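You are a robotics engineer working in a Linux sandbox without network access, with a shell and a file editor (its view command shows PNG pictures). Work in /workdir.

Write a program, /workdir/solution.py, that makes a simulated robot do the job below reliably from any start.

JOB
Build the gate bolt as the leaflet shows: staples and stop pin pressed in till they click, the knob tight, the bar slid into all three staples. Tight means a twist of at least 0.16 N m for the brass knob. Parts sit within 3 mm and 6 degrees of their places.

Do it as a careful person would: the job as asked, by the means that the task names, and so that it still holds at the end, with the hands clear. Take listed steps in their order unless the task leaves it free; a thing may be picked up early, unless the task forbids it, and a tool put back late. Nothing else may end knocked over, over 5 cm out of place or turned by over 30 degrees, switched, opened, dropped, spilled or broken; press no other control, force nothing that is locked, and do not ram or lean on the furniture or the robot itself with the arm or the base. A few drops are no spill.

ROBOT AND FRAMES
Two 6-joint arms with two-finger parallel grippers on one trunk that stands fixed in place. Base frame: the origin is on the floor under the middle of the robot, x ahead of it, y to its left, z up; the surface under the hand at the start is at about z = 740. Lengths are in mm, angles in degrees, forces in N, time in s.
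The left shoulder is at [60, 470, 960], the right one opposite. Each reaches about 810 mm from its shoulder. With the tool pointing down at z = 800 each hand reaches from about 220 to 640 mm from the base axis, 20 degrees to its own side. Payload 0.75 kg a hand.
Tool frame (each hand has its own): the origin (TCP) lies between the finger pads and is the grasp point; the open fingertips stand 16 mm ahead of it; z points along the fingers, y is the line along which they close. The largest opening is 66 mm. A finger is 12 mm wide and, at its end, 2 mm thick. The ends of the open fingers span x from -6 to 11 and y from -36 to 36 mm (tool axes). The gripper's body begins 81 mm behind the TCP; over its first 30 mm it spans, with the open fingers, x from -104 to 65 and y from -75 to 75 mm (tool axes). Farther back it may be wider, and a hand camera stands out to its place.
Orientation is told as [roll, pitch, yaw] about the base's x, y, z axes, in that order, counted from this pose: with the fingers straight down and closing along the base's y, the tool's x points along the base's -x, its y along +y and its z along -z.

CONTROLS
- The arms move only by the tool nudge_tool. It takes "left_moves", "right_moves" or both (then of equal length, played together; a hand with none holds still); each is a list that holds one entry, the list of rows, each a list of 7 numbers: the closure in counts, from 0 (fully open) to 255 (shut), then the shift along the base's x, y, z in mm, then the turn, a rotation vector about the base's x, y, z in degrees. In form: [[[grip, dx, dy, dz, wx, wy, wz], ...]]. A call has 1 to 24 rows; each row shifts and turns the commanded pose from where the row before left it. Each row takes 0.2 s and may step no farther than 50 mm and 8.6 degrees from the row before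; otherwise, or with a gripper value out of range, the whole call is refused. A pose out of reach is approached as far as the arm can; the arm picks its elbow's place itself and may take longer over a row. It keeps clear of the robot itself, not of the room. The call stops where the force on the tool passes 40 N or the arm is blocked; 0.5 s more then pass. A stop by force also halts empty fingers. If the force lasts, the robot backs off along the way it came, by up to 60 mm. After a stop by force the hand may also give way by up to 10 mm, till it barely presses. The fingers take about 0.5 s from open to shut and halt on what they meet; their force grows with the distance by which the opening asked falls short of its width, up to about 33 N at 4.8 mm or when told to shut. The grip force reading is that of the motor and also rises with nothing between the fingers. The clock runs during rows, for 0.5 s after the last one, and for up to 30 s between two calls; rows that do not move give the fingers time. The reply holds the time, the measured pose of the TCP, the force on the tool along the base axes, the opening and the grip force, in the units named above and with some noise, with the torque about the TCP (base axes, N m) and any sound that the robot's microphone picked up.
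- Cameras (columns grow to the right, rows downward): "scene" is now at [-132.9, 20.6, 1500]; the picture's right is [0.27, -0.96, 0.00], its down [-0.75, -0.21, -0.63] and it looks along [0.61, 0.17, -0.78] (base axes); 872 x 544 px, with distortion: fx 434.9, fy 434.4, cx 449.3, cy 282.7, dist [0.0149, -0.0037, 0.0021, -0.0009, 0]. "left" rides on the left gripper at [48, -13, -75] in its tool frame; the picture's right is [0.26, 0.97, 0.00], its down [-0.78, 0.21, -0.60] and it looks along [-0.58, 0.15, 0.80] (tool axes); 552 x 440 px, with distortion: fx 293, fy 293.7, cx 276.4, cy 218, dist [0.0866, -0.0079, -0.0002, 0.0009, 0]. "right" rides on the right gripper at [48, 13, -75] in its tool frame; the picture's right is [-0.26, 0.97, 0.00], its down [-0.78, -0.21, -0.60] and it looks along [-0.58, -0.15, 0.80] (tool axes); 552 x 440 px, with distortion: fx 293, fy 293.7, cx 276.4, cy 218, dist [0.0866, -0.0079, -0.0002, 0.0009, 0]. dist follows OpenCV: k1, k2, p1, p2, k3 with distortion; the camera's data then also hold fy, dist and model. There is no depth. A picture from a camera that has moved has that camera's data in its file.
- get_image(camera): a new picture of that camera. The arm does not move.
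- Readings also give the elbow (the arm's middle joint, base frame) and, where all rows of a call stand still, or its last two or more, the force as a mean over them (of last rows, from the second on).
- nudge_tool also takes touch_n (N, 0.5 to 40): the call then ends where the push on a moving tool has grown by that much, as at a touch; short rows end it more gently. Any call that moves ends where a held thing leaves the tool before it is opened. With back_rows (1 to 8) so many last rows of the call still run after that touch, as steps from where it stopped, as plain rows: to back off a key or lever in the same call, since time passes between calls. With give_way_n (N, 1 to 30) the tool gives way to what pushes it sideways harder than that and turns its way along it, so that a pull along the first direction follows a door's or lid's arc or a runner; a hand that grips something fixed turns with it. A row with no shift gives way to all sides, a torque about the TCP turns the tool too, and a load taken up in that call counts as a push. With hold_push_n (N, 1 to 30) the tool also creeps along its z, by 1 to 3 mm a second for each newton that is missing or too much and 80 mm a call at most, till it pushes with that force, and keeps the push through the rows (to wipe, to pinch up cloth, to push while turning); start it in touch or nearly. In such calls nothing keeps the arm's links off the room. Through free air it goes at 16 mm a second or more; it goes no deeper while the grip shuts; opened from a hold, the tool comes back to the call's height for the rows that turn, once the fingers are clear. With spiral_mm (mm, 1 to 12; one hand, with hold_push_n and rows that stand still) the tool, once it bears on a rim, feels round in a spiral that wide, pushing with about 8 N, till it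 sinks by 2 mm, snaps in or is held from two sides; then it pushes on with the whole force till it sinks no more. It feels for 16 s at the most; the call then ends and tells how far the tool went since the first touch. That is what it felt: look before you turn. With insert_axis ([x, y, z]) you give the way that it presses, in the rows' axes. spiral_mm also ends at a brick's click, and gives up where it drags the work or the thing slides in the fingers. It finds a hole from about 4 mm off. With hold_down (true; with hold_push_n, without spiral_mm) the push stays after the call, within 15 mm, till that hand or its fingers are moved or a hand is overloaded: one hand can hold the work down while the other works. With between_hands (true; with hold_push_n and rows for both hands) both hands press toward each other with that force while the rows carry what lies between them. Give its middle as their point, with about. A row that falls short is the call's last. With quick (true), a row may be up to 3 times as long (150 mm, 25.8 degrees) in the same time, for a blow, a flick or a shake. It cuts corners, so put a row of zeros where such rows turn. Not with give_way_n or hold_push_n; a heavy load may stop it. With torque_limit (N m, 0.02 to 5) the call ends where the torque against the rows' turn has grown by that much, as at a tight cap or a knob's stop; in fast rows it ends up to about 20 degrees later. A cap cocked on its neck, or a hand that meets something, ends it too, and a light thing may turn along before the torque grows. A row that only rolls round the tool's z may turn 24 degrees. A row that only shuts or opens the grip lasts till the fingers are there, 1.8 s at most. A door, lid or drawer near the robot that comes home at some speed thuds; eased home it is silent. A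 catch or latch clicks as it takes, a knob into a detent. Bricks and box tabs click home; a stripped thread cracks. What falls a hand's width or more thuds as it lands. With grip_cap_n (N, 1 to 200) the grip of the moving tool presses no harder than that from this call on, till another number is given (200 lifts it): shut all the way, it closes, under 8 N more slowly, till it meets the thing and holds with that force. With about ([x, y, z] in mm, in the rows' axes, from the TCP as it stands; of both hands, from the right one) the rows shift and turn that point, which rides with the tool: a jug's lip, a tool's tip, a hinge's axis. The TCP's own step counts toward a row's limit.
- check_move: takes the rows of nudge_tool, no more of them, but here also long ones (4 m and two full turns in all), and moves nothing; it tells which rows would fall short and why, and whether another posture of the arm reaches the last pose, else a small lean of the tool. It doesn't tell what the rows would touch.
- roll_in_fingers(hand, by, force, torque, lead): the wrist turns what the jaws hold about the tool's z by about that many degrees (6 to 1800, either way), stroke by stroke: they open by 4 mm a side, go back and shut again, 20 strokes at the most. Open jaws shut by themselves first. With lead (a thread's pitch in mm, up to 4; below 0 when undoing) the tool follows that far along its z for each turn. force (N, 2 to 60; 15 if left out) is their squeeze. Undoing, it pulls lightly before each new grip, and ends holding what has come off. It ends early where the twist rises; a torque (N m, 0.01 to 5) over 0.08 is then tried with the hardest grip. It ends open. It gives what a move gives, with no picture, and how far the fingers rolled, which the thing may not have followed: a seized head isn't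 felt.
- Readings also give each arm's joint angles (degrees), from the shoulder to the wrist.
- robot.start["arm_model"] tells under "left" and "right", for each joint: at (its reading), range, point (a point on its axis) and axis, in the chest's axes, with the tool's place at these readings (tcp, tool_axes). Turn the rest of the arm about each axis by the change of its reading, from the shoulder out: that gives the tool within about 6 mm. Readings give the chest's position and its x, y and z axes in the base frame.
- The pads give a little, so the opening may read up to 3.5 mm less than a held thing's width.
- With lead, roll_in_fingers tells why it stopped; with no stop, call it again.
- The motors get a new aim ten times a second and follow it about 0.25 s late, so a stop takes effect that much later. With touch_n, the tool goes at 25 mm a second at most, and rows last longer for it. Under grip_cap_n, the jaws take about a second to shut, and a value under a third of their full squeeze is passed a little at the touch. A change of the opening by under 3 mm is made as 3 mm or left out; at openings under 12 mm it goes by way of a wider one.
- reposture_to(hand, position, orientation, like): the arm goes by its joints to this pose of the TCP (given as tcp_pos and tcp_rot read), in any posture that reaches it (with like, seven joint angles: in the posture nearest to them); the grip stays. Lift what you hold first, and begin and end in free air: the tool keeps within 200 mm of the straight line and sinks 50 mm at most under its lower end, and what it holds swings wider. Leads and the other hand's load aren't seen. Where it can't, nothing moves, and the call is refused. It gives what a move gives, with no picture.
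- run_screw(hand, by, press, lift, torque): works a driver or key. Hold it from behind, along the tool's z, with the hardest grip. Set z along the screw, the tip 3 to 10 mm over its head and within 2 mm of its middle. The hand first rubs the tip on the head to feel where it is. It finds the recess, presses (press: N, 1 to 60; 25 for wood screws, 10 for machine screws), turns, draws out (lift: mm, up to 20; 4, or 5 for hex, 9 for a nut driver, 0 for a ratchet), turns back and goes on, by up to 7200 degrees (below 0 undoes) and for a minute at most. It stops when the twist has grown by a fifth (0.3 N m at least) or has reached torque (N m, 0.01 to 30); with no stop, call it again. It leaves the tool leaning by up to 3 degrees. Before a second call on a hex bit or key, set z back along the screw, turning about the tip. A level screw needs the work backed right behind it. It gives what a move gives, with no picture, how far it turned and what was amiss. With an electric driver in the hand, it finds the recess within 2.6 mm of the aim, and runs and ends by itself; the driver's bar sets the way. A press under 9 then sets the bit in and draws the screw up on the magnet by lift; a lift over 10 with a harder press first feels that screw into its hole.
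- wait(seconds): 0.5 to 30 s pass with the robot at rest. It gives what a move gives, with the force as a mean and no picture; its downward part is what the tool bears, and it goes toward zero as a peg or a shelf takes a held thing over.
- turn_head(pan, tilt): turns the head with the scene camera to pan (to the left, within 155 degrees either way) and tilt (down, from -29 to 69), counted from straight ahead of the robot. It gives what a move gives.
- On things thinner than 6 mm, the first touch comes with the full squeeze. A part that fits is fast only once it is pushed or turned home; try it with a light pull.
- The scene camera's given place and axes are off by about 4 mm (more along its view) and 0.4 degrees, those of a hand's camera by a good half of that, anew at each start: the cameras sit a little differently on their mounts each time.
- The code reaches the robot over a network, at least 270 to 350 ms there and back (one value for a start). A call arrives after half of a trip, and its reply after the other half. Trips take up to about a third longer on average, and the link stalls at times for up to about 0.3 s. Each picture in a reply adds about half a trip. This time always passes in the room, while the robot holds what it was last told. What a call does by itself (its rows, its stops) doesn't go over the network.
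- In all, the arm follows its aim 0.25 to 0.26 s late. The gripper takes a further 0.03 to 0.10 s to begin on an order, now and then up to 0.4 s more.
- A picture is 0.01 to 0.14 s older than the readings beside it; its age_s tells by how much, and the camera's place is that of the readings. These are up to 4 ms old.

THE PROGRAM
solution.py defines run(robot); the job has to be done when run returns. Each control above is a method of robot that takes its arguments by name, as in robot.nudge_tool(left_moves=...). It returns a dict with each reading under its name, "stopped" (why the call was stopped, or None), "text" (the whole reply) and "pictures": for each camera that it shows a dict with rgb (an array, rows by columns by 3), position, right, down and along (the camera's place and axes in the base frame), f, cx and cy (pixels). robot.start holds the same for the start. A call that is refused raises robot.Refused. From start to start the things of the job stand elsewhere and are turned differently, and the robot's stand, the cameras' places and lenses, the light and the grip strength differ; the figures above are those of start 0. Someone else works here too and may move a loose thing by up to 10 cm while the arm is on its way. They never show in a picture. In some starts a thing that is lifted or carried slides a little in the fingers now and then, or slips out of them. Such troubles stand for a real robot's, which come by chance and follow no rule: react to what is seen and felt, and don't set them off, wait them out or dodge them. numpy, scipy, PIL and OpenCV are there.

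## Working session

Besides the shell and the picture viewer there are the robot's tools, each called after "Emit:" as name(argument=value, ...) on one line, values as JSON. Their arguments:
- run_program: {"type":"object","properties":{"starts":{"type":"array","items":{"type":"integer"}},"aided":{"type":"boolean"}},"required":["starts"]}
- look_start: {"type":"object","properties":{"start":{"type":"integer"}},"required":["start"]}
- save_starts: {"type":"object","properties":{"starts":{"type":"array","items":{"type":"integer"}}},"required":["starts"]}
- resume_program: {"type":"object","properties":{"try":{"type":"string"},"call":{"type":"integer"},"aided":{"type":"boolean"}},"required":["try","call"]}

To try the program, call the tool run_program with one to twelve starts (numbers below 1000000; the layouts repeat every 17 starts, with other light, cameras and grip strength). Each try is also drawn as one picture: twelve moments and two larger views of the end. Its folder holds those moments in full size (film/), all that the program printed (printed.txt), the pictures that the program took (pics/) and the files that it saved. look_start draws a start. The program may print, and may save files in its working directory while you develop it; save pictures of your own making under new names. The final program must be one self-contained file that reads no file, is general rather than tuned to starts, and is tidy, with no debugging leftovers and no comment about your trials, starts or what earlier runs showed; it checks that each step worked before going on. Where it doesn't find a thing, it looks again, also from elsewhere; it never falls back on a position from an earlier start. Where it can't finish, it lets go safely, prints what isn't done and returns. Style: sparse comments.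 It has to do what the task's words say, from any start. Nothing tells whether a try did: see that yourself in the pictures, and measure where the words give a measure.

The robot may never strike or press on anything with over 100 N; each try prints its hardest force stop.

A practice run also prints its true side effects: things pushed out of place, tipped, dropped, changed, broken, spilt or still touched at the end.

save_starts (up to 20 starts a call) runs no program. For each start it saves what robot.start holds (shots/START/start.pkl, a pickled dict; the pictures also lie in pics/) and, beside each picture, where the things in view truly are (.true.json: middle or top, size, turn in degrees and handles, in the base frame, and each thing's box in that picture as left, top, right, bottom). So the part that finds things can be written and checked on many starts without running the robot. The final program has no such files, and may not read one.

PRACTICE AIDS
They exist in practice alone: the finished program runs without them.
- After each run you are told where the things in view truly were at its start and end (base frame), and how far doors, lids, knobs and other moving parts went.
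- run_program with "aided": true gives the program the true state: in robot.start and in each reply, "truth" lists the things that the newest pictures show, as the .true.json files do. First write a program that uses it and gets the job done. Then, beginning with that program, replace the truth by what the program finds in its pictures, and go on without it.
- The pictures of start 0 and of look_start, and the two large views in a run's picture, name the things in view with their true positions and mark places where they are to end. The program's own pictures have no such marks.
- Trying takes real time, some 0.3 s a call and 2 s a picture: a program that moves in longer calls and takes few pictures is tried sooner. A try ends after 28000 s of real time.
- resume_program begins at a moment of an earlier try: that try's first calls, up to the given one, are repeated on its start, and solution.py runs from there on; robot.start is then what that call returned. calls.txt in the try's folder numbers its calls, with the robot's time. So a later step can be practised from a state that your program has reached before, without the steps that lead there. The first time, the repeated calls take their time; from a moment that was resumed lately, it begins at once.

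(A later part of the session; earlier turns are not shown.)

```bash
cd /workdir && cat src/d_calib.py src/e_arm.py src/f_room.py
```

```text
ARM_DOUBT = np.array([1.5, 0.6, 0.7, 4, 2, 2.5] + [2, 2, 2.5, 0.3, 0.3, 0.3] + [3, 3, 3, 0.3, 0.3, 0.4])
HEAD_DOUBT = np.array([4, 4, 8, 0.5, 0.5, 0.5])
ON_TABLE = np.array([60, 60, 0.3, 0.05, 0.05, 20])
SIGHT_NOISE = np.diag([0.35, 0.35, 0.35, 0.08, 0.08, 0.08]) ** 2


class Calibration:
    """Joint zeros, camera mounts and arm bases, estimated together from all sightings of things that lie still."""

    def __init__(self):
        self.where = {'left': slice(0, 18), 'right': slice(18, 36), 'scene': slice(36, 42)}
        self.doubt = np.r_[ARM_DOUBT, ARM_DOUBT, HEAD_DOUBT]
        self.x = np.zeros(42)
        self.cov = np.diag(self.doubt ** 2)
        self.marks, self.sightings = [], []
        self.place_bases()

    def of(self, camera):
        return self.x[self.where[camera]]

    def place_bases(self):
        self.base = {hand: pose(shoulder(hand)) @ twist(self.of(hand)[12:]) @ pose(-shoulder(hand)) for hand in SIDE}
        self.unbase = {hand: inv(M) for hand, M in self.base.items()}

    def mount(self, hand):
        return MOUNT[hand] @ twist(self.of(hand)[6:12])

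    def eye(self, camera, state):
        """The camera's true pose for its joint angles or told pose, and how that twists with the calibration."""
        if camera == 'scene':
            E = state @ twist(self.of(camera))
            return E, adjoint(E)
        M, points, axes = forward(camera, state + self.of(camera)[:6])
        E = self.base[camera] @ M @ self.mount(camera)
        return E, np.c_[np.c_[np.cross(points, axes) * RAD, axes].T, adjoint(E), adjoint(pose(shoulder(camera)))]

    def new_mark(self, M):
        self.marks.append(M)
        self.x = np.r_[self.x, np.zeros(6)]
        self.doubt = np.r_[self.doubt, ON_TABLE]
        self.cov = np.block([[self.cov, np.zeros((len(self.cov), 6))], [np.zeros((6, len(self.cov))), np.diag(ON_TABLE ** 2)]])
        return len(self.marks) - 1

    def mark(self, k):
        return self.marks[k] @ twist(self.x[42 + 6 * k:48 + 6 * k])

    def link(self, camera, state, k):
        E, J = self.eye(camera, state)
        M = self.mark(k)
        row = np.zeros((6, len(self.x)))
        row[:, self.where[camera]] = -adjoint(inv(M)) @ J
        row[:, 42 + 6 * k:48 + 6 * k] = np.eye(6)
        return inv(E) @ M, row

    def expect(self, view, k):
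        """The covariance of where mark k appears in this view, as shifts and turns along the room's axes."""
        row = self.link(view.camera, view.state, k)[1]
        A = adjoint(pose(r=self.mark(k)[:3, :3]))
        return A @ (row @ self.cov @ row.T + SIGHT_NOISE) @ A.T

    def surprise(self, camera, state, k):
        row = self.link(camera, state, k)[1]
        return np.linalg.slogdet(np.eye(6) + solve(SIGHT_NOISE, row @ self.cov @ row.T))[1]

    def add(self, view, k, found):
        A = adjoint(pose(r=found.pose[:3, :3]))
        noise = inv(A.T @ found.weight @ A + 1e-6 * np.eye(6)) + SIGHT_NOISE
        self.sightings.append((view.camera, view.state, k, inv(view.eye) @ found.pose, inv(noise)))
        self.update()

    def update(self):
        for round_ in range(4):
            H = np.diag(1 / self.doubt ** 2)
            g = H @ self.x
            for camera, state, k, seen, weight in self.sightings:
                expected, row = self.link(camera, state, k)
                miss = untwist(inv(seen) @ expected)
                w = weight / (1 + miss @ weight @ miss / 25 if round_ > 1 else 1)
                H += row.T @ w @ row
                g += row.T @ w @ miss
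            self.cov = inv(H)
            self.x = self.x - self.cov @ g
            self.place_bases()


REACH, EMPTY = 585.0, 1.2
SLACK = np.array([0.26, 0.76, 0.34, 0.1, 0.06, 0.24])
LIMITS = np.array([(-170, -90, 15, -175, 5, -175), (170, 85, 172, 175, 122, 175)])
STIFFNESS = np.array([80, 220, 260, 55, 75, 30]) * RAD


class Trouble(Exception):
    pass


def heard(reply):
    return [line for line in reply['text'].splitlines() if line.startswith('heard')]


class Arm:
    """One arm. Poses given to it and taken from it are true poses, corrected by its calibration."""

    def __init__(self, robot, hand, cal, sounds):
        self.robot, self.hand, self.cal, self.sounds, self.grip = robot, hand, cal, sounds, 0
        self.part = self.hold = self.taken = None
        self.field = View(robot.start['pictures'][hand]).seen_from(MOUNT[hand]).without(fingers(66), 4)
        self.read(robot.start)
        self.aim, self.bias = self.q.copy(), np.zeros(6)

    def read(self, reply):
        self.reply = reply
        tilt = Rotation.from_euler('xyz', reply[self.hand + '_tcp_rot'], degrees=True).as_matrix()
        q = np.delete(np.array(reply[self.hand + '_joint angles'], float), 2)
        self.q = joints_at(self.hand, pose(reply[self.hand + '_tcp_pos'], tilt) @ DOWN, q)
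        self.opening = reply[self.hand + '_opening']
        self.sounds += heard(reply)

    @property
    def tool(self):
        return self.pose_at(self.q)

    @property
    def tip(self):
        return apply(self.tool, TIP)

    def pose_at(self, q):
        return self.cal.base[self.hand] @ forward(self.hand, q + self.cal.of(self.hand)[:6])[0]

    def solve(self, M):
        q = inverse(self.hand, self.cal.unbase[self.hand] @ M)
        return None if q is None else q - self.cal.of(self.hand)[:6]

    def ease(self, *poses):
        """How far the postures stay from the joints' limits and from a straight elbow or wrist, in degrees."""
        least = 90
        for M in poses:
            q = self.solve(M)
            if q is None:
                return -90
            waist, lift, elbow, roll, pitch, spin = q.tolist()
            least = min(least, 120 - abs(waist), 2 * (66 - lift), lift + 60, elbow - 36, 165 - elbow,
                        160 - abs(roll), 1.5 * (pitch - 16), 121 - pitch, 168 - abs(spin))
        return least

    def sees(self, M, X):
        """The share of some points that the camera has in view past the open fingers."""
        return 1 - covered(self.field.hidden, self.field.project(apply(inv(M), X))).mean()

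    def look(self):
        reply = self.robot.get_image(camera=self.hand)
        self.sounds += heard(reply)
        view = View(reply['pictures'][self.hand])
        view.camera, view.state = self.hand, joints_at(self.hand, view.told @ inv(MOUNT[self.hand]), self.q)
        view.eye = self.cal.eye(self.hand, view.state)[0]
        view.tool = view.eye @ inv(self.cal.mount(self.hand))
        view.hidden = view.mask(placed(fingers(self.opening), view.tool), 3)
        return view

    def send(self, aims, still=0, **options):
        """Commands a series of joint angles. Returns why the move was stopped, if it was."""
        steps, last = [], self.aim
        for aim in aims:
            poses = [forward(self.hand, q)[0] for q in [last] + self.sweep(aim, last, 45, 8)]
            steps += [np.r_[b[:3, 3] - a[:3, 3], rotvec(b[:3, :3] @ a[:3, :3].T)] for a, b in zip(poses, poses[1:])]
            last = aim
        rows = [[float(self.grip)] + [round(float(x), 3) for x in step] for step in steps + [np.zeros(6)] * still]
        self.aim = last
        for k in range(0, len(rows), 24):
            self.read(self.robot.nudge_tool(**{self.hand + '_moves': [rows[k:k + 24]]}, **options))
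            if self.reply['stopped'] or 'out of reach' in self.reply['text']:
                self.aim, self.bias = self.q.copy(), np.zeros(6)
                return self.reply['stopped'] or 'it fell short'

    def follow(self, path):
        """Each joint is led by its friction slack while it moves. What it then still misses goes into its bias,
        though only in part where it may be noise."""
        points = forward(self.hand, path[-1])[1]
        slack = SLACK * [1, 0.2 + 0.8 * norm((points[3] - points[0])[:2]) / 480, 1, 1, 1, 1]
        lead, last, aims = np.zeros(6), self.q, []
        for q in path:
            step = q - last
            lead = lead + np.clip(abs(step) / 0.05, 0, 1) ** 2 * (np.sign(step) * slack - lead)
            aims.append(q + self.bias + lead)
            last = q
        stopped = self.send(aims + [aims[-1]] * 2 + [path[-1] + self.bias])
        if stopped:
            raise Trouble(f'the {self.hand} arm was stopped: {stopped}')
        miss = path[-1] - self.q
        self.bias = self.bias + miss * (1 - 0.6 * np.exp(-np.mean(miss ** 2) / 0.3 ** 2))

    def line(self, M, step=25, swing=5):
        A = self.tool
        far, turned = gap(A, M)
        n = int(np.ceil(max(far / step, turned / swing, 1)))
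        path = [self.solve(between(A, M, t)) for t in np.arange(1, n + 1) / n]
        if any(q is None for q in path):
            raise Trouble('a pose is out of reach')
        return list(np.unwrap([self.q] + path, axis=0, period=360)[1:])

    def sweep(self, q1, q0=None, step=35, swing=6.5):
        q0 = self.q if q0 is None else q0
        parts = 8 if abs(q1 - q0).max() > 10 else 1
        poses = [forward(self.hand, q0 + (q1 - q0) * t)[0] for t in np.linspace(0, 1, parts + 1)]
        rate = max(max(far / step, turned / swing) for far, turned in map(gap, poses, poses[1:]))
        n = int(np.ceil(max(parts * rate, 1)))
        return [q0 + (q1 - q0) * t for t in np.arange(1, n + 1) / n]

    def raised(self, q, height):
        """The joints for the same pose higher up, drawn in as far as the reach demands."""
        M = shift(z=height) @ self.pose_at(q)
        wrist = apply(M, -HAND * EZ) - shoulder(self.hand)
        M[:3, 3] -= wrist * max(0, 1 - REACH / norm(wrist))
        high = self.solve(M)
        return np.clip(q + wrap(high - q), *LIMITS) if height else q

    def route(self, goal, things):
        """Joint angles that lead to the goal, over the things where need be."""
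        X = np.r_[BODY, finger_points(self.opening), apply(self.hold, self.part.skin) if self.part else finger_points(65.9 * (1 - self.grip / 255))]
        room = lambda qs: clearance(spread([self.pose_at(q) for q in qs], X), things)
        need = min(30, room([self.q]) - 1, room([goal]) - 1)
        best = None
        for rise, fall in ((0, 0), (40, 40), (80, 80), (80, 140), (140, 80), (140, 140), (200, 200)):
            a, b = self.raised(self.q, rise), self.raised(goal, fall)
            middle = self.sweep(b, a)
            path = (self.sweep(a) if rise else []) + middle + (self.sweep(goal, b) if fall else [])
            margin = min(room(path) - need, room(middle) - min(35, 10 + 2.5 * len(middle)))
            if best is None or margin > best[0]:
                best = margin, path
            if margin >= 0:
                break
        return best[1]

    def travel(self, M, things):
        goal = self.solve(M)
        if goal is None:
            raise Trouble('a pose is out of reach')
        self.follow(self.route(goal, things))

    def miss(self, M, point=TIP):
        return np.r_[apply(M, point) - apply(self.tool, point), rotvec(M[:3, :3] @ self.tool[:3, :3].T)]

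    def trim(self, M, point, tolerance):
        """The joint angles that bring a point of the tool to its place, moving the stickier joints least."""
        A, points, axes = forward(self.hand, self.q + self.cal.of(self.hand)[:6])
        J = np.c_[np.cross(axes, apply(A, point) - points) * RAD, axes].T / tolerance[:, None]
        miss, best = self.miss(M, point) / tolerance, None
        for big in itertools.product((0, 1), repeat=3):
            free = np.r_[big, 1, 1, 1]
            step = solve((J * free).T @ (J * free) + 0.1 * np.eye(6), (J * free).T @ miss)
            cost = norm(miss - J @ step) ** 2 + 0.35 * sum(big)
            if best is None or cost < best[0]:
                best = cost, self.q + step
        return best[1]

    def settle(self, M, within, height, point=TIP):
        """Corrects the pose until it is near enough, asking for less with each try."""
        tolerance = np.array([within, within, height, 1.5 * within + 0.3, 1.5 * within + 0.3, within + 0.1])
        for leniency in (1, 1, 1, 1, 1.2, 1.4, 1.6, 1.9, 2.3, 3):
            miss = self.miss(M, point)
            if max(norm(miss[:2]) / within, *abs(miss / tolerance)) < leniency:
                return
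            far = norm(miss[:3]) > 4 or norm(miss[3:]) > 3
            self.follow(self.line(M, 8, 3) if far else [self.trim(M, point, tolerance)])
        raise Trouble(f'the {self.hand} hand does not get to its place')

    def creep(self, M, point=TIP, step=2.5, way=-EZ):
        """Goes along a way to a pose in small, corrected steps until it meets something. Returns how far it stays short."""
        free, stalls = self.bias, 0
        short = self.miss(M, point)[:3] @ way
        while short > 0.4 and stalls < 3:
            self.follow([self.trim(pose(-way * max(short - step, -0.5)) @ M, point, np.array([0.6, 0.6, 0.7, 1.2, 1.2, 0.7]))])
            short, before = self.miss(M, point)[:3] @ way, short
            stalls = stalls + 1 if before - short < 0.5 else 0
            if before - short > 0.6 * step:
                free = self.bias
        self.relax(free)
        return short

    def glide(self, A, B, step=12):
        """Follows the line from one pose to another in corrected steps."""
        n = int(np.ceil(max(gap(A, B)[0] / step, 1)))
        for t in np.arange(1, n + 1) / n:
            self.follow(self.line(between(A, B, t), 4))

    def shove(self, M, way, length):
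        """Pushes along a line from a pose, in ever smaller steps. Returns how far it got."""
        gone = lambda: -self.miss(M)[:3] @ way
        for _ in range(int(length / 6) + 9):
            if length - gone() < 0.6:
                break
            self.follow(self.line(pose(way * (gone() + min(0.6 * (length - gone()) + 0.3, 9))) @ M, 3))
        return gone()

    def relax(self, bias):
        self.bias = bias
        self.send([self.q + bias], still=1)

    def rise(self, height, back=0):
        self.follow(self.line(self.pose_at(self.raised(self.solve(self.tool @ shift(z=-back)), height)), 12))

    def lean(self, force, point=TIP):
        """The joint offsets that make a point of the tool push with a force."""
        M, points, axes = forward(self.hand, self.q)
        return np.cross(axes, apply(M, point) - points) @ force / 1000 / STIFFNESS

    def open_to(self, width):
        grip, self.grip = self.grip, float(np.clip(255 * (1 - width / 65.9), 0, 255))
        if grip != self.grip or abs(self.opening - width) > 3:
            self.send([], still=3)


class Thing:
    """`lying` is its usual pose on a point of the table and `odd` lists the others.
    `carry` lists grips to move it with, `mount` those to build it in with."""

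    def __init__(self, name, shape, lying=np.eye(4), carry=(), mount=None, odd=()):
        self.name, self.lying, self.odd, self.pose = name, lying, list(odd), lying
        self.carry, self.mount, self.mark = carry, mount or carry, None
        self.reshape(shape)

    def reshape(self, shape):
        self.shape = shape
        solids = [X for X, material in shape if material not in ('hole', 'steel')]
        self.lo, self.hi = np.array([X.min(0) for X in solids]), np.array([X.max(0) for X in solids])
        self.middle = (self.lo.min(0) + self.hi.max(0)) / 2
        self.radius, self.corners = norm(self.hi.max(0) - self.middle), np.concatenate(solids)
        self.skin = np.concatenate([lattice(*np.c_[lo, hi].ravel(), 12) for lo, hi in zip(self.lo, self.hi)])

    @property
    def centre(self):
        return apply(self.pose, self.middle)

    @property
    def solid(self):
        return placed(self.shape, self.pose)

    def at(self, M):
        other = copy.copy(self)
        other.pose = M
        return other

    def showing(self, M):
        """Its shape as it shows in a pose. Steep faces of the bar mirror the table and give no edge."""
        if self.name != 'bar':
            return self.shape
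        return BAR_BODY + [piece for normal, pieces in BAR_FACES if M[2, :3] @ normal > 0.35 for piece in pieces]

    def gaps(self, X):
        X = apply(inv(self.pose), X)[:, None]
        out = np.maximum(self.lo - X, X - self.hi)
        return (norm(np.maximum(out, 0), axis=2) + np.minimum(out.max(2), 0)).min(1)

    def distance(self, X, horizon=60):
        return self.gaps(X[norm(X - self.centre, axis=1) < self.radius + horizon]).min(initial=horizon)

    def surroundings(self, margin=15):
        """Points that have to be in view to see the whole of it."""
        X = apply(self.pose, box(*np.c_[self.lo.min(0), self.hi.max(0)].ravel())) - self.centre
        return self.centre + np.r_[X * [1 + margin / self.radius, 1 + margin / self.radius, 1], X / 4]


def spread(poses, X):
    poses = np.reshape(poses, (-1, 4, 4))
    return (np.einsum('pij,nj->pni', poses[:, :3, :3], X) + poses[:, None, :3, 3]).reshape(-1, 3)


def finger_points(opening):
    return np.concatenate([FINGER * [1, s, 1] + [0, s * opening / 2, 0] for s in (1, -1)])


def clearance(X, things, table=True):
    return min([X[:, 2].min() - TABLE if table else 60] + [thing.distance(X) for thing in things])


def grasp(point, approach, closing):
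    """The tool's pose with the ends of the fingers at a point."""
    z = np.asarray(approach, float) / norm(approach)
    y = closing - z * (z @ closing)
    R = np.c_[np.cross(y, z), y, z] / [norm(y), norm(y), 1]
    return pose(point - R @ TIP, R)


def aimed(hand, point, distance, yaw, lean, tilt):
    """The tool's pose at which its camera sees a point just beyond the fingertips."""
    camera = MOUNT[hand][:3, 3]
    ray = 0.25 * EX - camera / norm(camera)
    R = rot(yaw * EZ) @ rot(lean * EX) @ rot(tilt * EY) @ DOWN[:3, :3]
    return pose(point - R @ (camera + ray * distance / norm(ray)), R)


Grip = collections.namedtuple('Grip', 'pose width opening weight')


def grips(point, down, across, width, tilts, gaps=(8, 4.5), weight=1.0, rise=0.0):
    """Grips across a part. A leaning tool is set higher by `rise` times the sine of its lean."""
    return [Grip(grasp(point - down * rise * abs(np.sin(tilt * RAD)), rot(across * tilt) @ down, across * sign), width,
                 min(width + 2 * gap, 65.9), weight * (1 - abs(tilt) / 70) * (1 if gap == gaps[0] else 0.8))
            for tilt in tilts for sign in (1, -1) for gap in gaps]


def slanted(point, width):
    """The grip on a lying part that leaves the hand clear of the board once the part stands upright."""
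    approach = rot(40 * EY) @ EX
    return [Grip(grasp(point, approach, np.cross(EX, approach)), width, width + 2 * gap, weight) for gap, weight in ((8, 1), (4.5, 0.8))]


def plate_grips(x, across, width):
    return grips((x, 0, 1), -EZ, across, width, (0, 8, -8, 16, -16, 24, -24), (8,), 1 - abs(x) / 25, 4.9)


def bar_grips(x):
    return grips((x, 0, -1.5), -EZ, EY, 18, (0, 10, -10, 20, -20, 30, -30), (7, 4.5), rise=4.9)


def on_side(height, middle):
    return shift(z=height) @ turn(y=90) @ shift(z=-middle)


def small_grips(*spots):
    return [grip for point, across, width, weight in spots for grip in grips(point, EX, across, width, LEANS, weight=weight, rise=3)]


LEANS = (0, 12, -12, 24, -24, 36, -36, 48, -48)
KINDS = {thing.name: thing for thing in (
    Thing('board', BOARD, shift(z=BOARD_H)),
    Thing('rack', RACK),
    Thing('rest', REST),
    Thing('back plate', BACK, carry=[grip for x in (0, 10, -10) for grip in plate_grips(x, EY, 54)]),
    Thing('keeper plate', KEEPER, carry=plate_grips(0, EY, 54) + plate_grips(0, EX, 52)),
    Thing('bar', BAR, shift(z=6), bar_grips(0), odd=[shift(z=9) @ turn(x=90)]),
    Thing('knob', KNOB, on_side(13, 12.8), small_grips(((7.5, 0, 21), EY, 26, 1), ((5, 0, 3), EY, 15, 0.5), ((3, 0, 12.8), EZ, 39.6, 0.3)),
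          slanted((2.5, 0, 18.5), 26), [shift(z=32.6) @ DOWN]),
    Thing('staple', STAPLE, on_side(7, 1.1),
          small_grips(((4.5, 0, 8), EY, 32, 1), ((4, 0, 15.7), EZ, 5, 0.5), ((4, 13, 6), EY, 6, 0.45), ((4, -13, 6), EY, 6, 0.45)),
          slanted((0, 0, 9), 32), [shift(z=18.2) @ DOWN, shift(z=16) @ turn(x=90)]),
    Thing('pin', PIN, on_side(8, 3), small_grips(((5, 0, 8), EY, 15.5, 1), ((4, 0, -7), EY, 5.7, 0.45), ((3, 0, 3), EZ, 34, 0.3)),
          slanted((2, 0, 7), 15.5)))}
ROBOT = Thing('robot', [(box(0, 188, -700, 700, 700, 842), 'metal')] + [(box(0, 203, y - 90, y + 90, 700, 900), 'metal') for y in (-470, 470)])
MIDWAY = Thing('midway', [(box(270, 450, -90, 90, TABLE, TABLE + 20), 'green')])


def best_of(options, bound, exact):
    """The option whose exact merit is highest and above zero. `bound` is a quick upper limit of that merit."""
    top, choice = 0, None
    for limit, option in sorted(((bound(option), option) for option in options), key=lambda pair: -pair[0]):
        if limit <= top:
            break
        merit = min(limit, exact(option))
        if merit > top:
            top, choice = merit, option
    return choice
```

```bash
cd /workdir && cat src/h_find.py src/i_survey.py
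```

```text
# What each kind is told by: material, step and range of the turns tried, size of a map cell, width of the rim compared with it.
LOOKS = {'board': ('wood', 6, 180, 4, 14), 'rack': ('wood', 6, 180, 4, 14), 'rest': ('wood', 6, 180, 3, 9),
         'back plate': ('steel', 8, 180, 3, 10), 'bar': ('steel', 4, 180, 3, 10), 'keeper plate': ('steel', 10, 180, 3, 10),
         'knob': ('brass', 20, 360, 2, 7), 'staple': ('metal', 15, 360, 2, 6), 'pin': ('metal', 20, 360, 2, 6)}
WOOD, LEANING, SMALL = ('board', 'rack', 'rest'), ('back plate', 'keeper plate', 'bar'), ('staple', 'pin')
FLAT, ROUGH = np.array([(5, 5, 0.5, 0.3, 0.3, 6), (8, 8, 1.5, 0.3, 0.3, 8)])
SURE = {'back plate': 0.58, 'keeper plate': 0.58, 'bar': 0.6, 'knob': 0.5, 'staple': 0.45, 'pin': 0.48}


def level_grid(middle, half, cell):
    x, y = np.meshgrid(*[middle[k] + cell * np.arange(-(half[k] // cell), half[k] // cell + 1) for k in (0, 1)], indexing='ij')
    return np.stack([x, y, np.full_like(x, middle[2], float)], -1)


def matches(view, thing, middle, half, count=1, fine=1.0, lying=None):
    """The likeliest poses of a thing that lies within `half` of a point of a surface, by how it stands out from its rim."""
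    material, step, span, cell, rim = LOOKS[thing.name]
    cell, lying = cell * fine, thing.lying if lying is None else lying
    size = int((thing.radius + rim + 12) / cell)
    level = middle[2] + apply(lying, thing.middle)[2]
    grid = level_grid((*middle[:2], level), np.add(half, size * cell), cell)
    uv = view.project(grid)
    seen = ~covered(view.hidden, uv.reshape(-1, 2)).reshape(grid.shape[:2])
    if not seen.any():
        return []
    image = sample(view.maps[material], uv)
    around = [cv2.blur(a.astype(np.float32), (15, 15)) for a in (image * seen, seen)]
    image = np.where(seen, image, (around[0] + 0.02 * np.median(image[seen])) / (around[1] + 0.02)).astype(np.float32)
    eye, scores, yaws = view.eye[:3, 3], [], np.arange(0, span, step)
    for yaw in yaws:
        whole, inside = np.zeros((2, 2 * size + 1, 2 * size + 1), np.uint8)
        for X, kind in placed(thing.shape, pose(middle, (0, 0, yaw)) @ lying):
            X = eye + (X - eye) * ((level - eye[2]) / (X[:, 2:] - eye[2]))
            hull = cv2.convexHull(((X - middle)[:, 1::-1] / cell + size).astype(np.float32))[:, 0]
            paint(whole, hull)
            if kind != 'hole':
                paint(inside, hull, int(material != 'wood' or kind == 'wood'))
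        ring = cv2.dilate(whole, cv2.getStructuringElement(cv2.MORPH_ELLIPSE, (2 * int(rim / cell) + 1,) * 2)) - whole
        scores.append(cv2.matchTemplate(image, (inside / inside.sum() - ring / ring.sum()).astype(np.float32), cv2.TM_CCORR))
    best, yaw, spots = np.max(scores, 0), yaws[np.argmax(scores, 0)], grid[size:-size, size:-size]
    best[~seen[size:-size, size:-size]] = 0
    found = []
    for _ in range(count):
        k = np.unravel_index(np.argmax(best), best.shape)
        found.append((float(best[k]), pose((*spots[k][:2], middle[2]), (0, 0, yaw[k])) @ lying))
        best[norm(spots - spots[k], axis=2) < 22] = 0
    return found


def table_and_leaflet(view):
    """The outline of the table top, and the leaflet that stands on it."""
    def hull(mask, size, share, inset=0):
        mask = cv2.morphologyEx(mask.astype(np.uint8), cv2.MORPH_OPEN, np.ones((size, size)))
        blobs = cv2.findContours(mask, cv2.RETR_EXTERNAL, cv2.CHAIN_APPROX_NONE)[0]
        if not blobs:
            raise Trouble('the table and the leaflet are not in sight')
        least = share * max(map(cv2.contourArea, blobs))
        inside = np.zeros(mask.shape, np.uint8)
        paint(inside, cv2.convexHull(np.concatenate([blob for blob in blobs if cv2.contourArea(blob) >= least]))[:, 0])
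        return cv2.erode(inside, np.ones((2 * inset + 1,) * 2), borderValue=0) > 0

    grid = level_grid((550, 0, TABLE), (320, 860), 4)
    green, steel, light = (sample(view.maps[name], view.project(grid)) for name in ('green', 'steel', 'light'))
    green = cv2.blur(green, (5, 5)) > 0.5 * np.percentile(green[:, 130:300], 65)
    light -= np.median(light[green])
    top, safe = (hull(green & (light > -1), 15, 0.1, inset) for inset in (0, 5))
    outline = grid[safe][cv2.convexHull(grid[safe][:, :2].astype(np.float32), returnPoints=False)[:, 0]]
    sheet = grid[hull(top & (steel > 0.6) & (light > -0.3) & (grid[..., 0] > 560), 2, 1)]
    foot = min((turn(z=yaw) for yaw in range(-30, 31)), key=lambda M: np.ptp(np.percentile(sheet @ M[:3, 0], (0, 12))))
    X = apply(inv(foot), sheet)
    X = X[X[:, 0] < X[:, 0].min() + 25]
    y0, y1 = X[:, 1].min() - 10, X[:, 1].max() + 10
    leaflet = Thing('leaflet', [(box(0, 60, y0, y1, 0, 120), 'paper'), (box(20, 140, y0, y1, 120, 275), 'paper')])
    return outline, leaflet.at(foot @ shift(X[:, 0].min(), 0, TABLE))


def spot(view, thing, middle, half):
    """The best fit of a large thing among its likeliest places."""
    likely = matches(view, thing, np.add(middle, (0, 0, 7 * (thing.name in LEANING))), half, 3 if thing.name == 'rest' else 1)
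    doubt = ROUGH * [1, 1, 3 if thing.name in LEANING else 1, 1, 1, 1]
    return max((fit([view], thing.shape, M @ turn(z=yaw), doubt, FINE) for _, M in likely for yaw in (0, 180)), key=lambda found: found.score)


def rests(thing, others):
    """Whether the table and the other things can bear a thing in its pose."""
    X = apply(thing.pose, thing.skin if thing.name in LEANING else thing.corners)
    gaps = np.min([X[:, 2] - TABLE] + [other.gaps(X) for other in others], 0)
    feet = X[gaps < 3.5, :2].astype(np.float32)
    return gaps.min() > -4 and len(feet) > 0 and cv2.pointPolygonTest(cv2.convexHull(feet), tuple(thing.centre[:2]), True) > -7


def search(views, thing, supports, near, reach=26):
    """The best fit of a thing near where it is taken to be: in any posture, on the table or on one of the supports."""
    level, leaning = [10, 10, 1, 0.5, 0.5, 15], [10, 10, 6, 12, 12, 12]
    yaws = {'back plate': (0,), 'keeper plate': (0, 90), 'bar': (0, 180)}.get(thing.name, (0, 180, 25, -25))
    starts = [(weight, nudged(M @ pose(thing.middle), np.r_[0, 0, 0, 0, 0, yaw]) @ pose(-thing.middle), level)
              for z in {TABLE} | {apply(support.pose, support.hi[0])[2] for support in supports}
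              for weight, lying in [(1, thing.lying)] + [(0.85, lying) for lying in thing.odd]
              for _, M in matches(views[0], thing, (*thing.centre[:2], z), (reach, reach), 1, 0.5, lying) for yaw in yaws]
    if supports or thing.name in LEANING:
        starts += [(0.92 * weight, M @ turn(x=roll), leaning) for weight, M, _ in starts + [(1, thing.pose, None)]
                   for roll in ((0, 25, -25, 45, -45) if thing.name == 'bar' and M[2, 2] > 0.9 else (0,))]
    else:
        starts.append((0.98, thing.pose, level))
    fits = [(weight, fit(views, thing.showing(M), M, doubt)) for weight, M, doubt in starts]
    return max(fits, key=lambda pair: pair[0] * pair[1].score * (1 if rests(thing.at(pair[1].pose), near) else 0.75))[1]


PARKED = {hand: shift(250, -480 * SIDE[hand], 1050) @ DOWN for hand in SIDE}
MIDDLE, HALF = np.array([470, 50, TABLE]), (220, 680)


class Survey:
    """Keeps track of where everything is."""

    def __init__(self, robot):
        self.robot, self.cal, self.random, self.sounds = robot, Calibration(), np.random.default_rng(0), []
        self.arms = self.left, self.right = [Arm(robot, hand, self.cal, self.sounds) for hand in SIDE]
        self.builder = self.left
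        self.things, self.lost, self.board, self.table, self.surveyed = [ROBOT], [], None, None, False

    def named(self, name):
        return [thing for thing in self.things if thing.name == name]

    def besides(self, thing):
        return [other for other in self.things if other is not thing]

    def park(self, arm):
        if gap(arm.tool, PARKED[arm.hand])[0] > 60:
            arm.travel(PARKED[arm.hand], self.things)

    def use(self, arm):
        self.park(self.right if arm is self.left else self.left)
        return arm

    def nearer_arm(self, point):
        if norm((point - shoulder(self.builder.hand))[:2]) < 640:
            return self.builder
        return self.left if point[1] > 0 else self.right

    def overview(self):
        for arm in self.arms:
            self.park(arm)
        view = View(self.robot.get_image(camera='scene')['pictures']['scene'])
        view.camera, view.state, view.eye = 'scene', view.told, self.cal.eye('scene', view.told)[0]
        return view.without([(apply(arm.tool, np.r_[BODY, finger_points(66)]), 'metal') for arm in self.arms], 6)

    def headroom(self, M):
        X = spread(M, np.r_[BODY, finger_points(66)])
        return min(clearance(X, self.things) - 30, X[:, 2].min() - TABLE - 55)

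    def look_from(self, arm, M):
        if M is None:
            raise Trouble('there is no place to look from')
        self.use(arm).open_to(66)
        arm.travel(M, self.things)
        return arm.look()

    def view_of(self, arm, point, distances=(190, 230, 290, 360), unlike=(), along=-EZ, spots=None):
        """A picture of a point and of the spots around it, as nearly along a direction as the arm allows
        and from another side than the views in `unlike`."""
        spots = point[None] if spots is None else spots
        blocks = [(inv(thing.pose), thing.shape[0][0]) for thing in self.named('board') + self.named('rack') if thing.distance(point[None]) > 0]

        def bound(M):
            ease = arm.ease(M)
            if ease <= 0:
                return ease
            sight = point - apply(M, MOUNT[arm.hand][:3, 3])
            novelty = min([30] + [angle(sight, point - view.eye[:3, 3]) for view in unlike]) / 30
            return (min(ease, 12) * novelty * (distances[0] / norm(sight)) ** 1.5 * (1 - angle(sight, along) / 100)
                    * (0.1 + arm.sees(M, spots)) ** 4 / (1 + norm(arm.solve(M) - arm.q) / 600))

        def exact(M):
            eye = apply(M, MOUNT[arm.hand][:3, 3])
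            behind = sum(shaded(apply(A, eye), apply(A, spots + 4 * EZ), [block]).mean() for A, block in blocks)
            return min(self.headroom(M), bound(M) / (1 + 4 * behind))

        poses = [aimed(arm.hand, point, d, yaw, lean, tilt)
                 for yaw in range(0, 360, 30) for lean in (0, 20, -20) for tilt in range(-45, 46, 15) for d in distances]
        return self.look_from(arm, best_of(poses, bound, exact))

    def telling_view(self, arm, things):
        """The view of one of the things that tells most about the arm's errors, and how much that is."""
        options = []
        for _ in range(900):
            thing = things[self.random.integers(len(things))]
            x, distance, *angles = self.random.uniform((-60, 170, -180, -30, -55), (60, 340, 180, 30, 55))
            point = apply(thing.pose, thing.middle + x * EX)
            M = aimed(arm.hand, point, distance, *angles)
            if arm.ease(M) > 8 and angle(point - apply(M, MOUNT[arm.hand][:3, 3]), -EZ) < 55:
                options.append((self.cal.surprise(arm.hand, arm.solve(M), thing.mark) * (1 - distance / 1000), thing, M))
        return best_of(options, lambda option: option[0], lambda option: 100 * self.headroom(option[2]))

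    def sight_mark(self, view, thing):
        """Fits a thing in a view whose camera is still in doubt, and learns from it."""
        guess = thing.pose if thing.mark is None else self.cal.mark(thing.mark)
        if thing.mark is None:
            starts = [M @ turn(z=yaw) for M in (matches(view, thing, [*guess[:2, 3], TABLE], (70, 70))[0][1], guess) for yaw in (0, 180)]
            doubt = np.diag([10, 10, 6, 2, 2, 3]) ** 2
        else:
            starts, doubt = [guess], self.cal.expect(view, thing.mark)
        fits = []
        while len(fits) < 20 and (not fits or len(fits) % len(starts) or max(found.score for found in fits) < 0.82):
            M = starts[len(fits) % len(starts)]
            start = nudged(M, self.random.multivariate_normal(np.zeros(6), doubt) * (len(fits) >= len(starts)))
            fits.append(fit([view], thing.shape, M, [30, 30, 30, 8, 8, 8], WIDE if len(fits) or doubt[0, 0] > 9 else NEAR, start))
        found = max(fits, key=lambda found: found.score)
        if found.score < 0.7 or found.count < 90:
            return False
        if thing.mark is None:
            thing.mark = self.cal.new_mark(pose((*found.pose[:2, 3], TABLE), (0, 0, heading(found.pose[:, 0]))) @ thing.lying)
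        else:
            miss = np.r_[found.pose[:3, 3] - guess[:3, 3], rotvec(found.pose[:3, :3] @ guess[:3, :3].T)]
            if miss @ solve(doubt + inv(found.weight + 1e-6 * np.eye(6)), miss) > 70:
                return False
        self.cal.add(view, thing.mark, found)
        thing.pose = self.cal.mark(thing.mark)
        return True

    def calibrate(self, arm, things, count):
        for thing in things:
            views = []
            while thing.mark is None:
                if len(views) == 3:
                    raise Trouble(f'the {thing.name} is not where it was')
                views.append(self.view_of(arm, thing.centre, (290, 340, 400), views))
                self.sight_mark(views[-1], thing)
        misses = 0
        while count:
            choice = self.telling_view(arm, things)
            if choice is None or misses == 3:
                raise Trouble(f'the {arm.hand} camera does not see the {things[0].name} as expected')
            seen = self.sight_mark(self.look_from(arm, choice[2]), choice[1])
            count, misses = count - seen, 0 if seen else misses + 1
        for thing in things:
            thing.pose = self.cal.mark(thing.mark)

    def bare(self, view, things, wood=True):
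        """The view with the things, or just their darker pieces, and all beyond the table hidden."""
        view = view.without([piece for thing in things if thing is not ROBOT for piece in thing.solid if wood or piece[1] != 'wood'], 4)
        view.hidden |= 1 - cv2.erode(view.mask([(self.table, 'green')]), np.ones((5, 5), np.uint8))
        return view

    def lay_out(self, view):
        """Takes the places of the larger things from the scene camera's view."""
        self.table, leaflet = table_and_leaflet(view)
        self.things = [ROBOT, leaflet] + [thing for thing in self.things if thing.mark is not None]
        for name in ('board', 'rack', 'rest', 'back plate', 'bar', 'keeper plate', 'knob'):
            if not self.named(name):
                known = [thing for thing in self.things if thing.name != 'rest']
                self.things.append(KINDS[name].at(spot(self.bare(view, known), KINDS[name], MIDDLE, HALF).pose))
        self.board = self.named('board')[0]

    def survey(self):
        self.robot.turn_head(pan=5, tilt=55)
        self.cal.__init__()
        self.things, self.lost = [ROBOT], []
        self.lay_out(self.overview())
        rack = self.named('rack')[0]
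        self.calibrate(self.left, [self.board], 6)
        self.calibrate(self.right, [rack, self.board], 7)
        view = self.overview()
        for thing in (self.board, rack):
            self.sight_mark(view, thing)
        self.lay_out(view.seen_from(self.cal.eye('scene', view.told)[0]))
        self.lost = [KINDS[name].at(rack.pose @ KINDS[name].lying) for name in ('staple', 'staple', 'staple', 'pin')]
        self.surveyed = True

    def examine(self, guess, others):
        """What lies at the place of a guess, as the two best lit of a few views show it."""
        arm, views = self.nearer_arm(guess.centre), []
        supports = [thing for thing in others if thing.name in WOOD and thing.distance(apply(guess.pose, guess.skin)) < 15]
        near = [thing for thing in others if thing.distance(guess.centre[None], 200) < 200]
        gloom = lambda view: view.gloom(guess.centre)
        while len(views) < 2 or (len(views) < 4 and guess.name in SMALL and sorted(map(gloom, views))[1] > 0.6):
            views.append(self.view_of(arm, guess.centre, unlike=views, spots=guess.surroundings()))
        views = sorted(views, key=gloom)[:2]
        for thing in supports:
            found = fit([view.without(guess.solid) for view in views], thing.shape, thing.pose, FLAT / (1 if thing.mark is None else 2))
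            if found.score > 0.5:
                thing.pose = found.pose
        views = [view.without([piece for thing in near if thing.name not in WOOD for piece in thing.solid]) for view in views]
        best, top = None, 0
        for name in SMALL if guess.name in SMALL else (guess.name,):
            kind = KINDS[name]
            found = search(views, kind.at(guess.pose if name == guess.name else pose((*guess.centre[:2], TABLE)) @ kind.lying), supports, near)
            seen = kind.at(found.pose)
            if found.score > SURE[name] and found.count > 60 and found.score * found.count ** 0.5 > top:
                if name not in SMALL or np.mean([view.contrast(seen.solid) for view in views]) > 0.4:
                    best, top = seen, found.score * found.count ** 0.5
        if best and best.name == 'bar':
            best.pose = self.find_bore(arm, best, views)
        return best

    def find_bore(self, arm, bar, views):
        """The bar's pose, told from those that look alike by its bore. A bore that is not seen is underneath."""
        def evidence(option):
            M, slid = option
            if M[2, 2] < -0.4:
                return -abs(slid)
            slant = lambda view: angle(view.eye[:3, 3] - bar.centre, M[:3, 2])
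            if min(map(slant, views)) > 62 and len(views) < 5:
                views.append(self.view_of(arm, bar.centre, along=-M[:3, 2] - 0.6 * EZ))
            view = min(views, key=slant)
            score = fit([view], BORE, M, [2, 2, 1, 0.5, 0.5, 0.5], FINE).score
            return (score - 0.4 - 0.06 * abs(slid) ** 0.5) * max(np.cos(slant(view) * RAD), 0.1)

        return max(((bar.pose @ turn(x=roll) @ turn(z=yaw) @ shift(slid), slid)
                    for roll in (0, 180) for yaw in (0, 180) for slid in (0, 6, -6, 12, -12, 17, -17)), key=evidence)[0]

    def lookouts(self, point):
        """Views in which to look for something last known at a point, each with the area it covers and whether to leave out the wood."""
        wide = lambda p: (self.view_of(self.nearer_arm(p), p, (300, 350, 420)), p, (170, 170))
        views = [wide(np.r_[point[:2], TABLE])]
        yield *views[0], True
        views.append((self.overview(), MIDDLE, HALF))
        yield *views[1], True
        for view in views:
            yield *view, False
        for p in sorted(level_grid(MIDDLE - 20 * EX, (150, 600), 150).reshape(-1, 3), key=lambda p: norm(p - point)):
            yield *wide(p), True

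    def seek(self):
        """Looks for the lost parts until all are found."""
        tried, lookouts = [], self.lookouts(self.lost[-1].centre) if self.lost else ()
        for view, middle, half, wood in lookouts:
            clues = [(score, KINDS[name].at(M)) for name in sorted({part.name for part in self.lost})
                     for score, M in matches(self.bare(view, self.things, wood), KINDS[name], middle, half, 5) if score > 0.33]
            for _, guess in sorted(clues, key=lambda clue: -clue[0]):
                if any(norm(guess.centre - point) < reach for point, reach in tried):
                    continue
                seen = self.examine(guess, self.things)
                tried.append((seen.centre, seen.radius + 10) if seen else (guess.centre, 14))
                part = next((part for part in self.lost if seen and part.name == seen.name), None)
                if part and all(norm(seen.centre - other.centre) > 12 for other in self.named(part.name)):
                    part.pose = seen.pose
                    self.lost.remove(part)
                    self.things.append(part)
                if not self.lost:
                    return
        if self.lost:
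            raise Trouble(f'the {self.lost[0].name} is nowhere to be seen')

    def locate(self, part):
        seen = self.examine(part, self.besides(part))
        if seen and seen.name == part.name:
            part.pose = seen.pose
        else:
            self.things.remove(part)
            self.lost.append(part)
            self.seek()

    def confirm(self, view, part):
        found = fit([view], part.showing(part.pose), part.pose, FLAT)
        if found.score < 0.6 * SURE[part.name]:
            raise Trouble(f'the {part.name} has moved')
        if found.score > SURE[part.name] - 0.08:
            part.pose = found.pose

    def see_board(self, *views):
        found = fit(views, self.board.shape, self.board.pose, [2, 2, 0.6, 0.15, 0.15, 0.6])
        if found.score < 0.4:
            self.board.mark = None
            raise Trouble('the board has moved')
        self.board.pose = found.pose

    def find_board(self, arm, views=0):
        self.board.mark = None
        self.calibrate(arm, [self.board], views)

    def review(self):
        """Checks with the scene camera that the wooden things are still where they were."""
        view = self.overview()
        for thing in [thing for thing in self.things if thing.name in WOOD]:
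            clear = self.bare(view, [other for other in self.besides(thing) if other.name != 'rest'])
            stayed, found = fit([clear], thing.shape, thing.pose, ROUGH, FINE), spot(clear, thing, (*thing.centre[:2], TABLE), (130, 130))
            M = min((found.pose, found.pose @ turn(z=180)), key=lambda M: gap(M, thing.pose)[1])
            if found.score > stayed.score - 0.03 and max(gap(M, thing.pose) / np.array([10, 4])) > 1:
                thing.pose, thing.mark = M, None
        if self.board.mark is None:
            self.find_board(self.nearer_arm(self.board.centre), 2)
```

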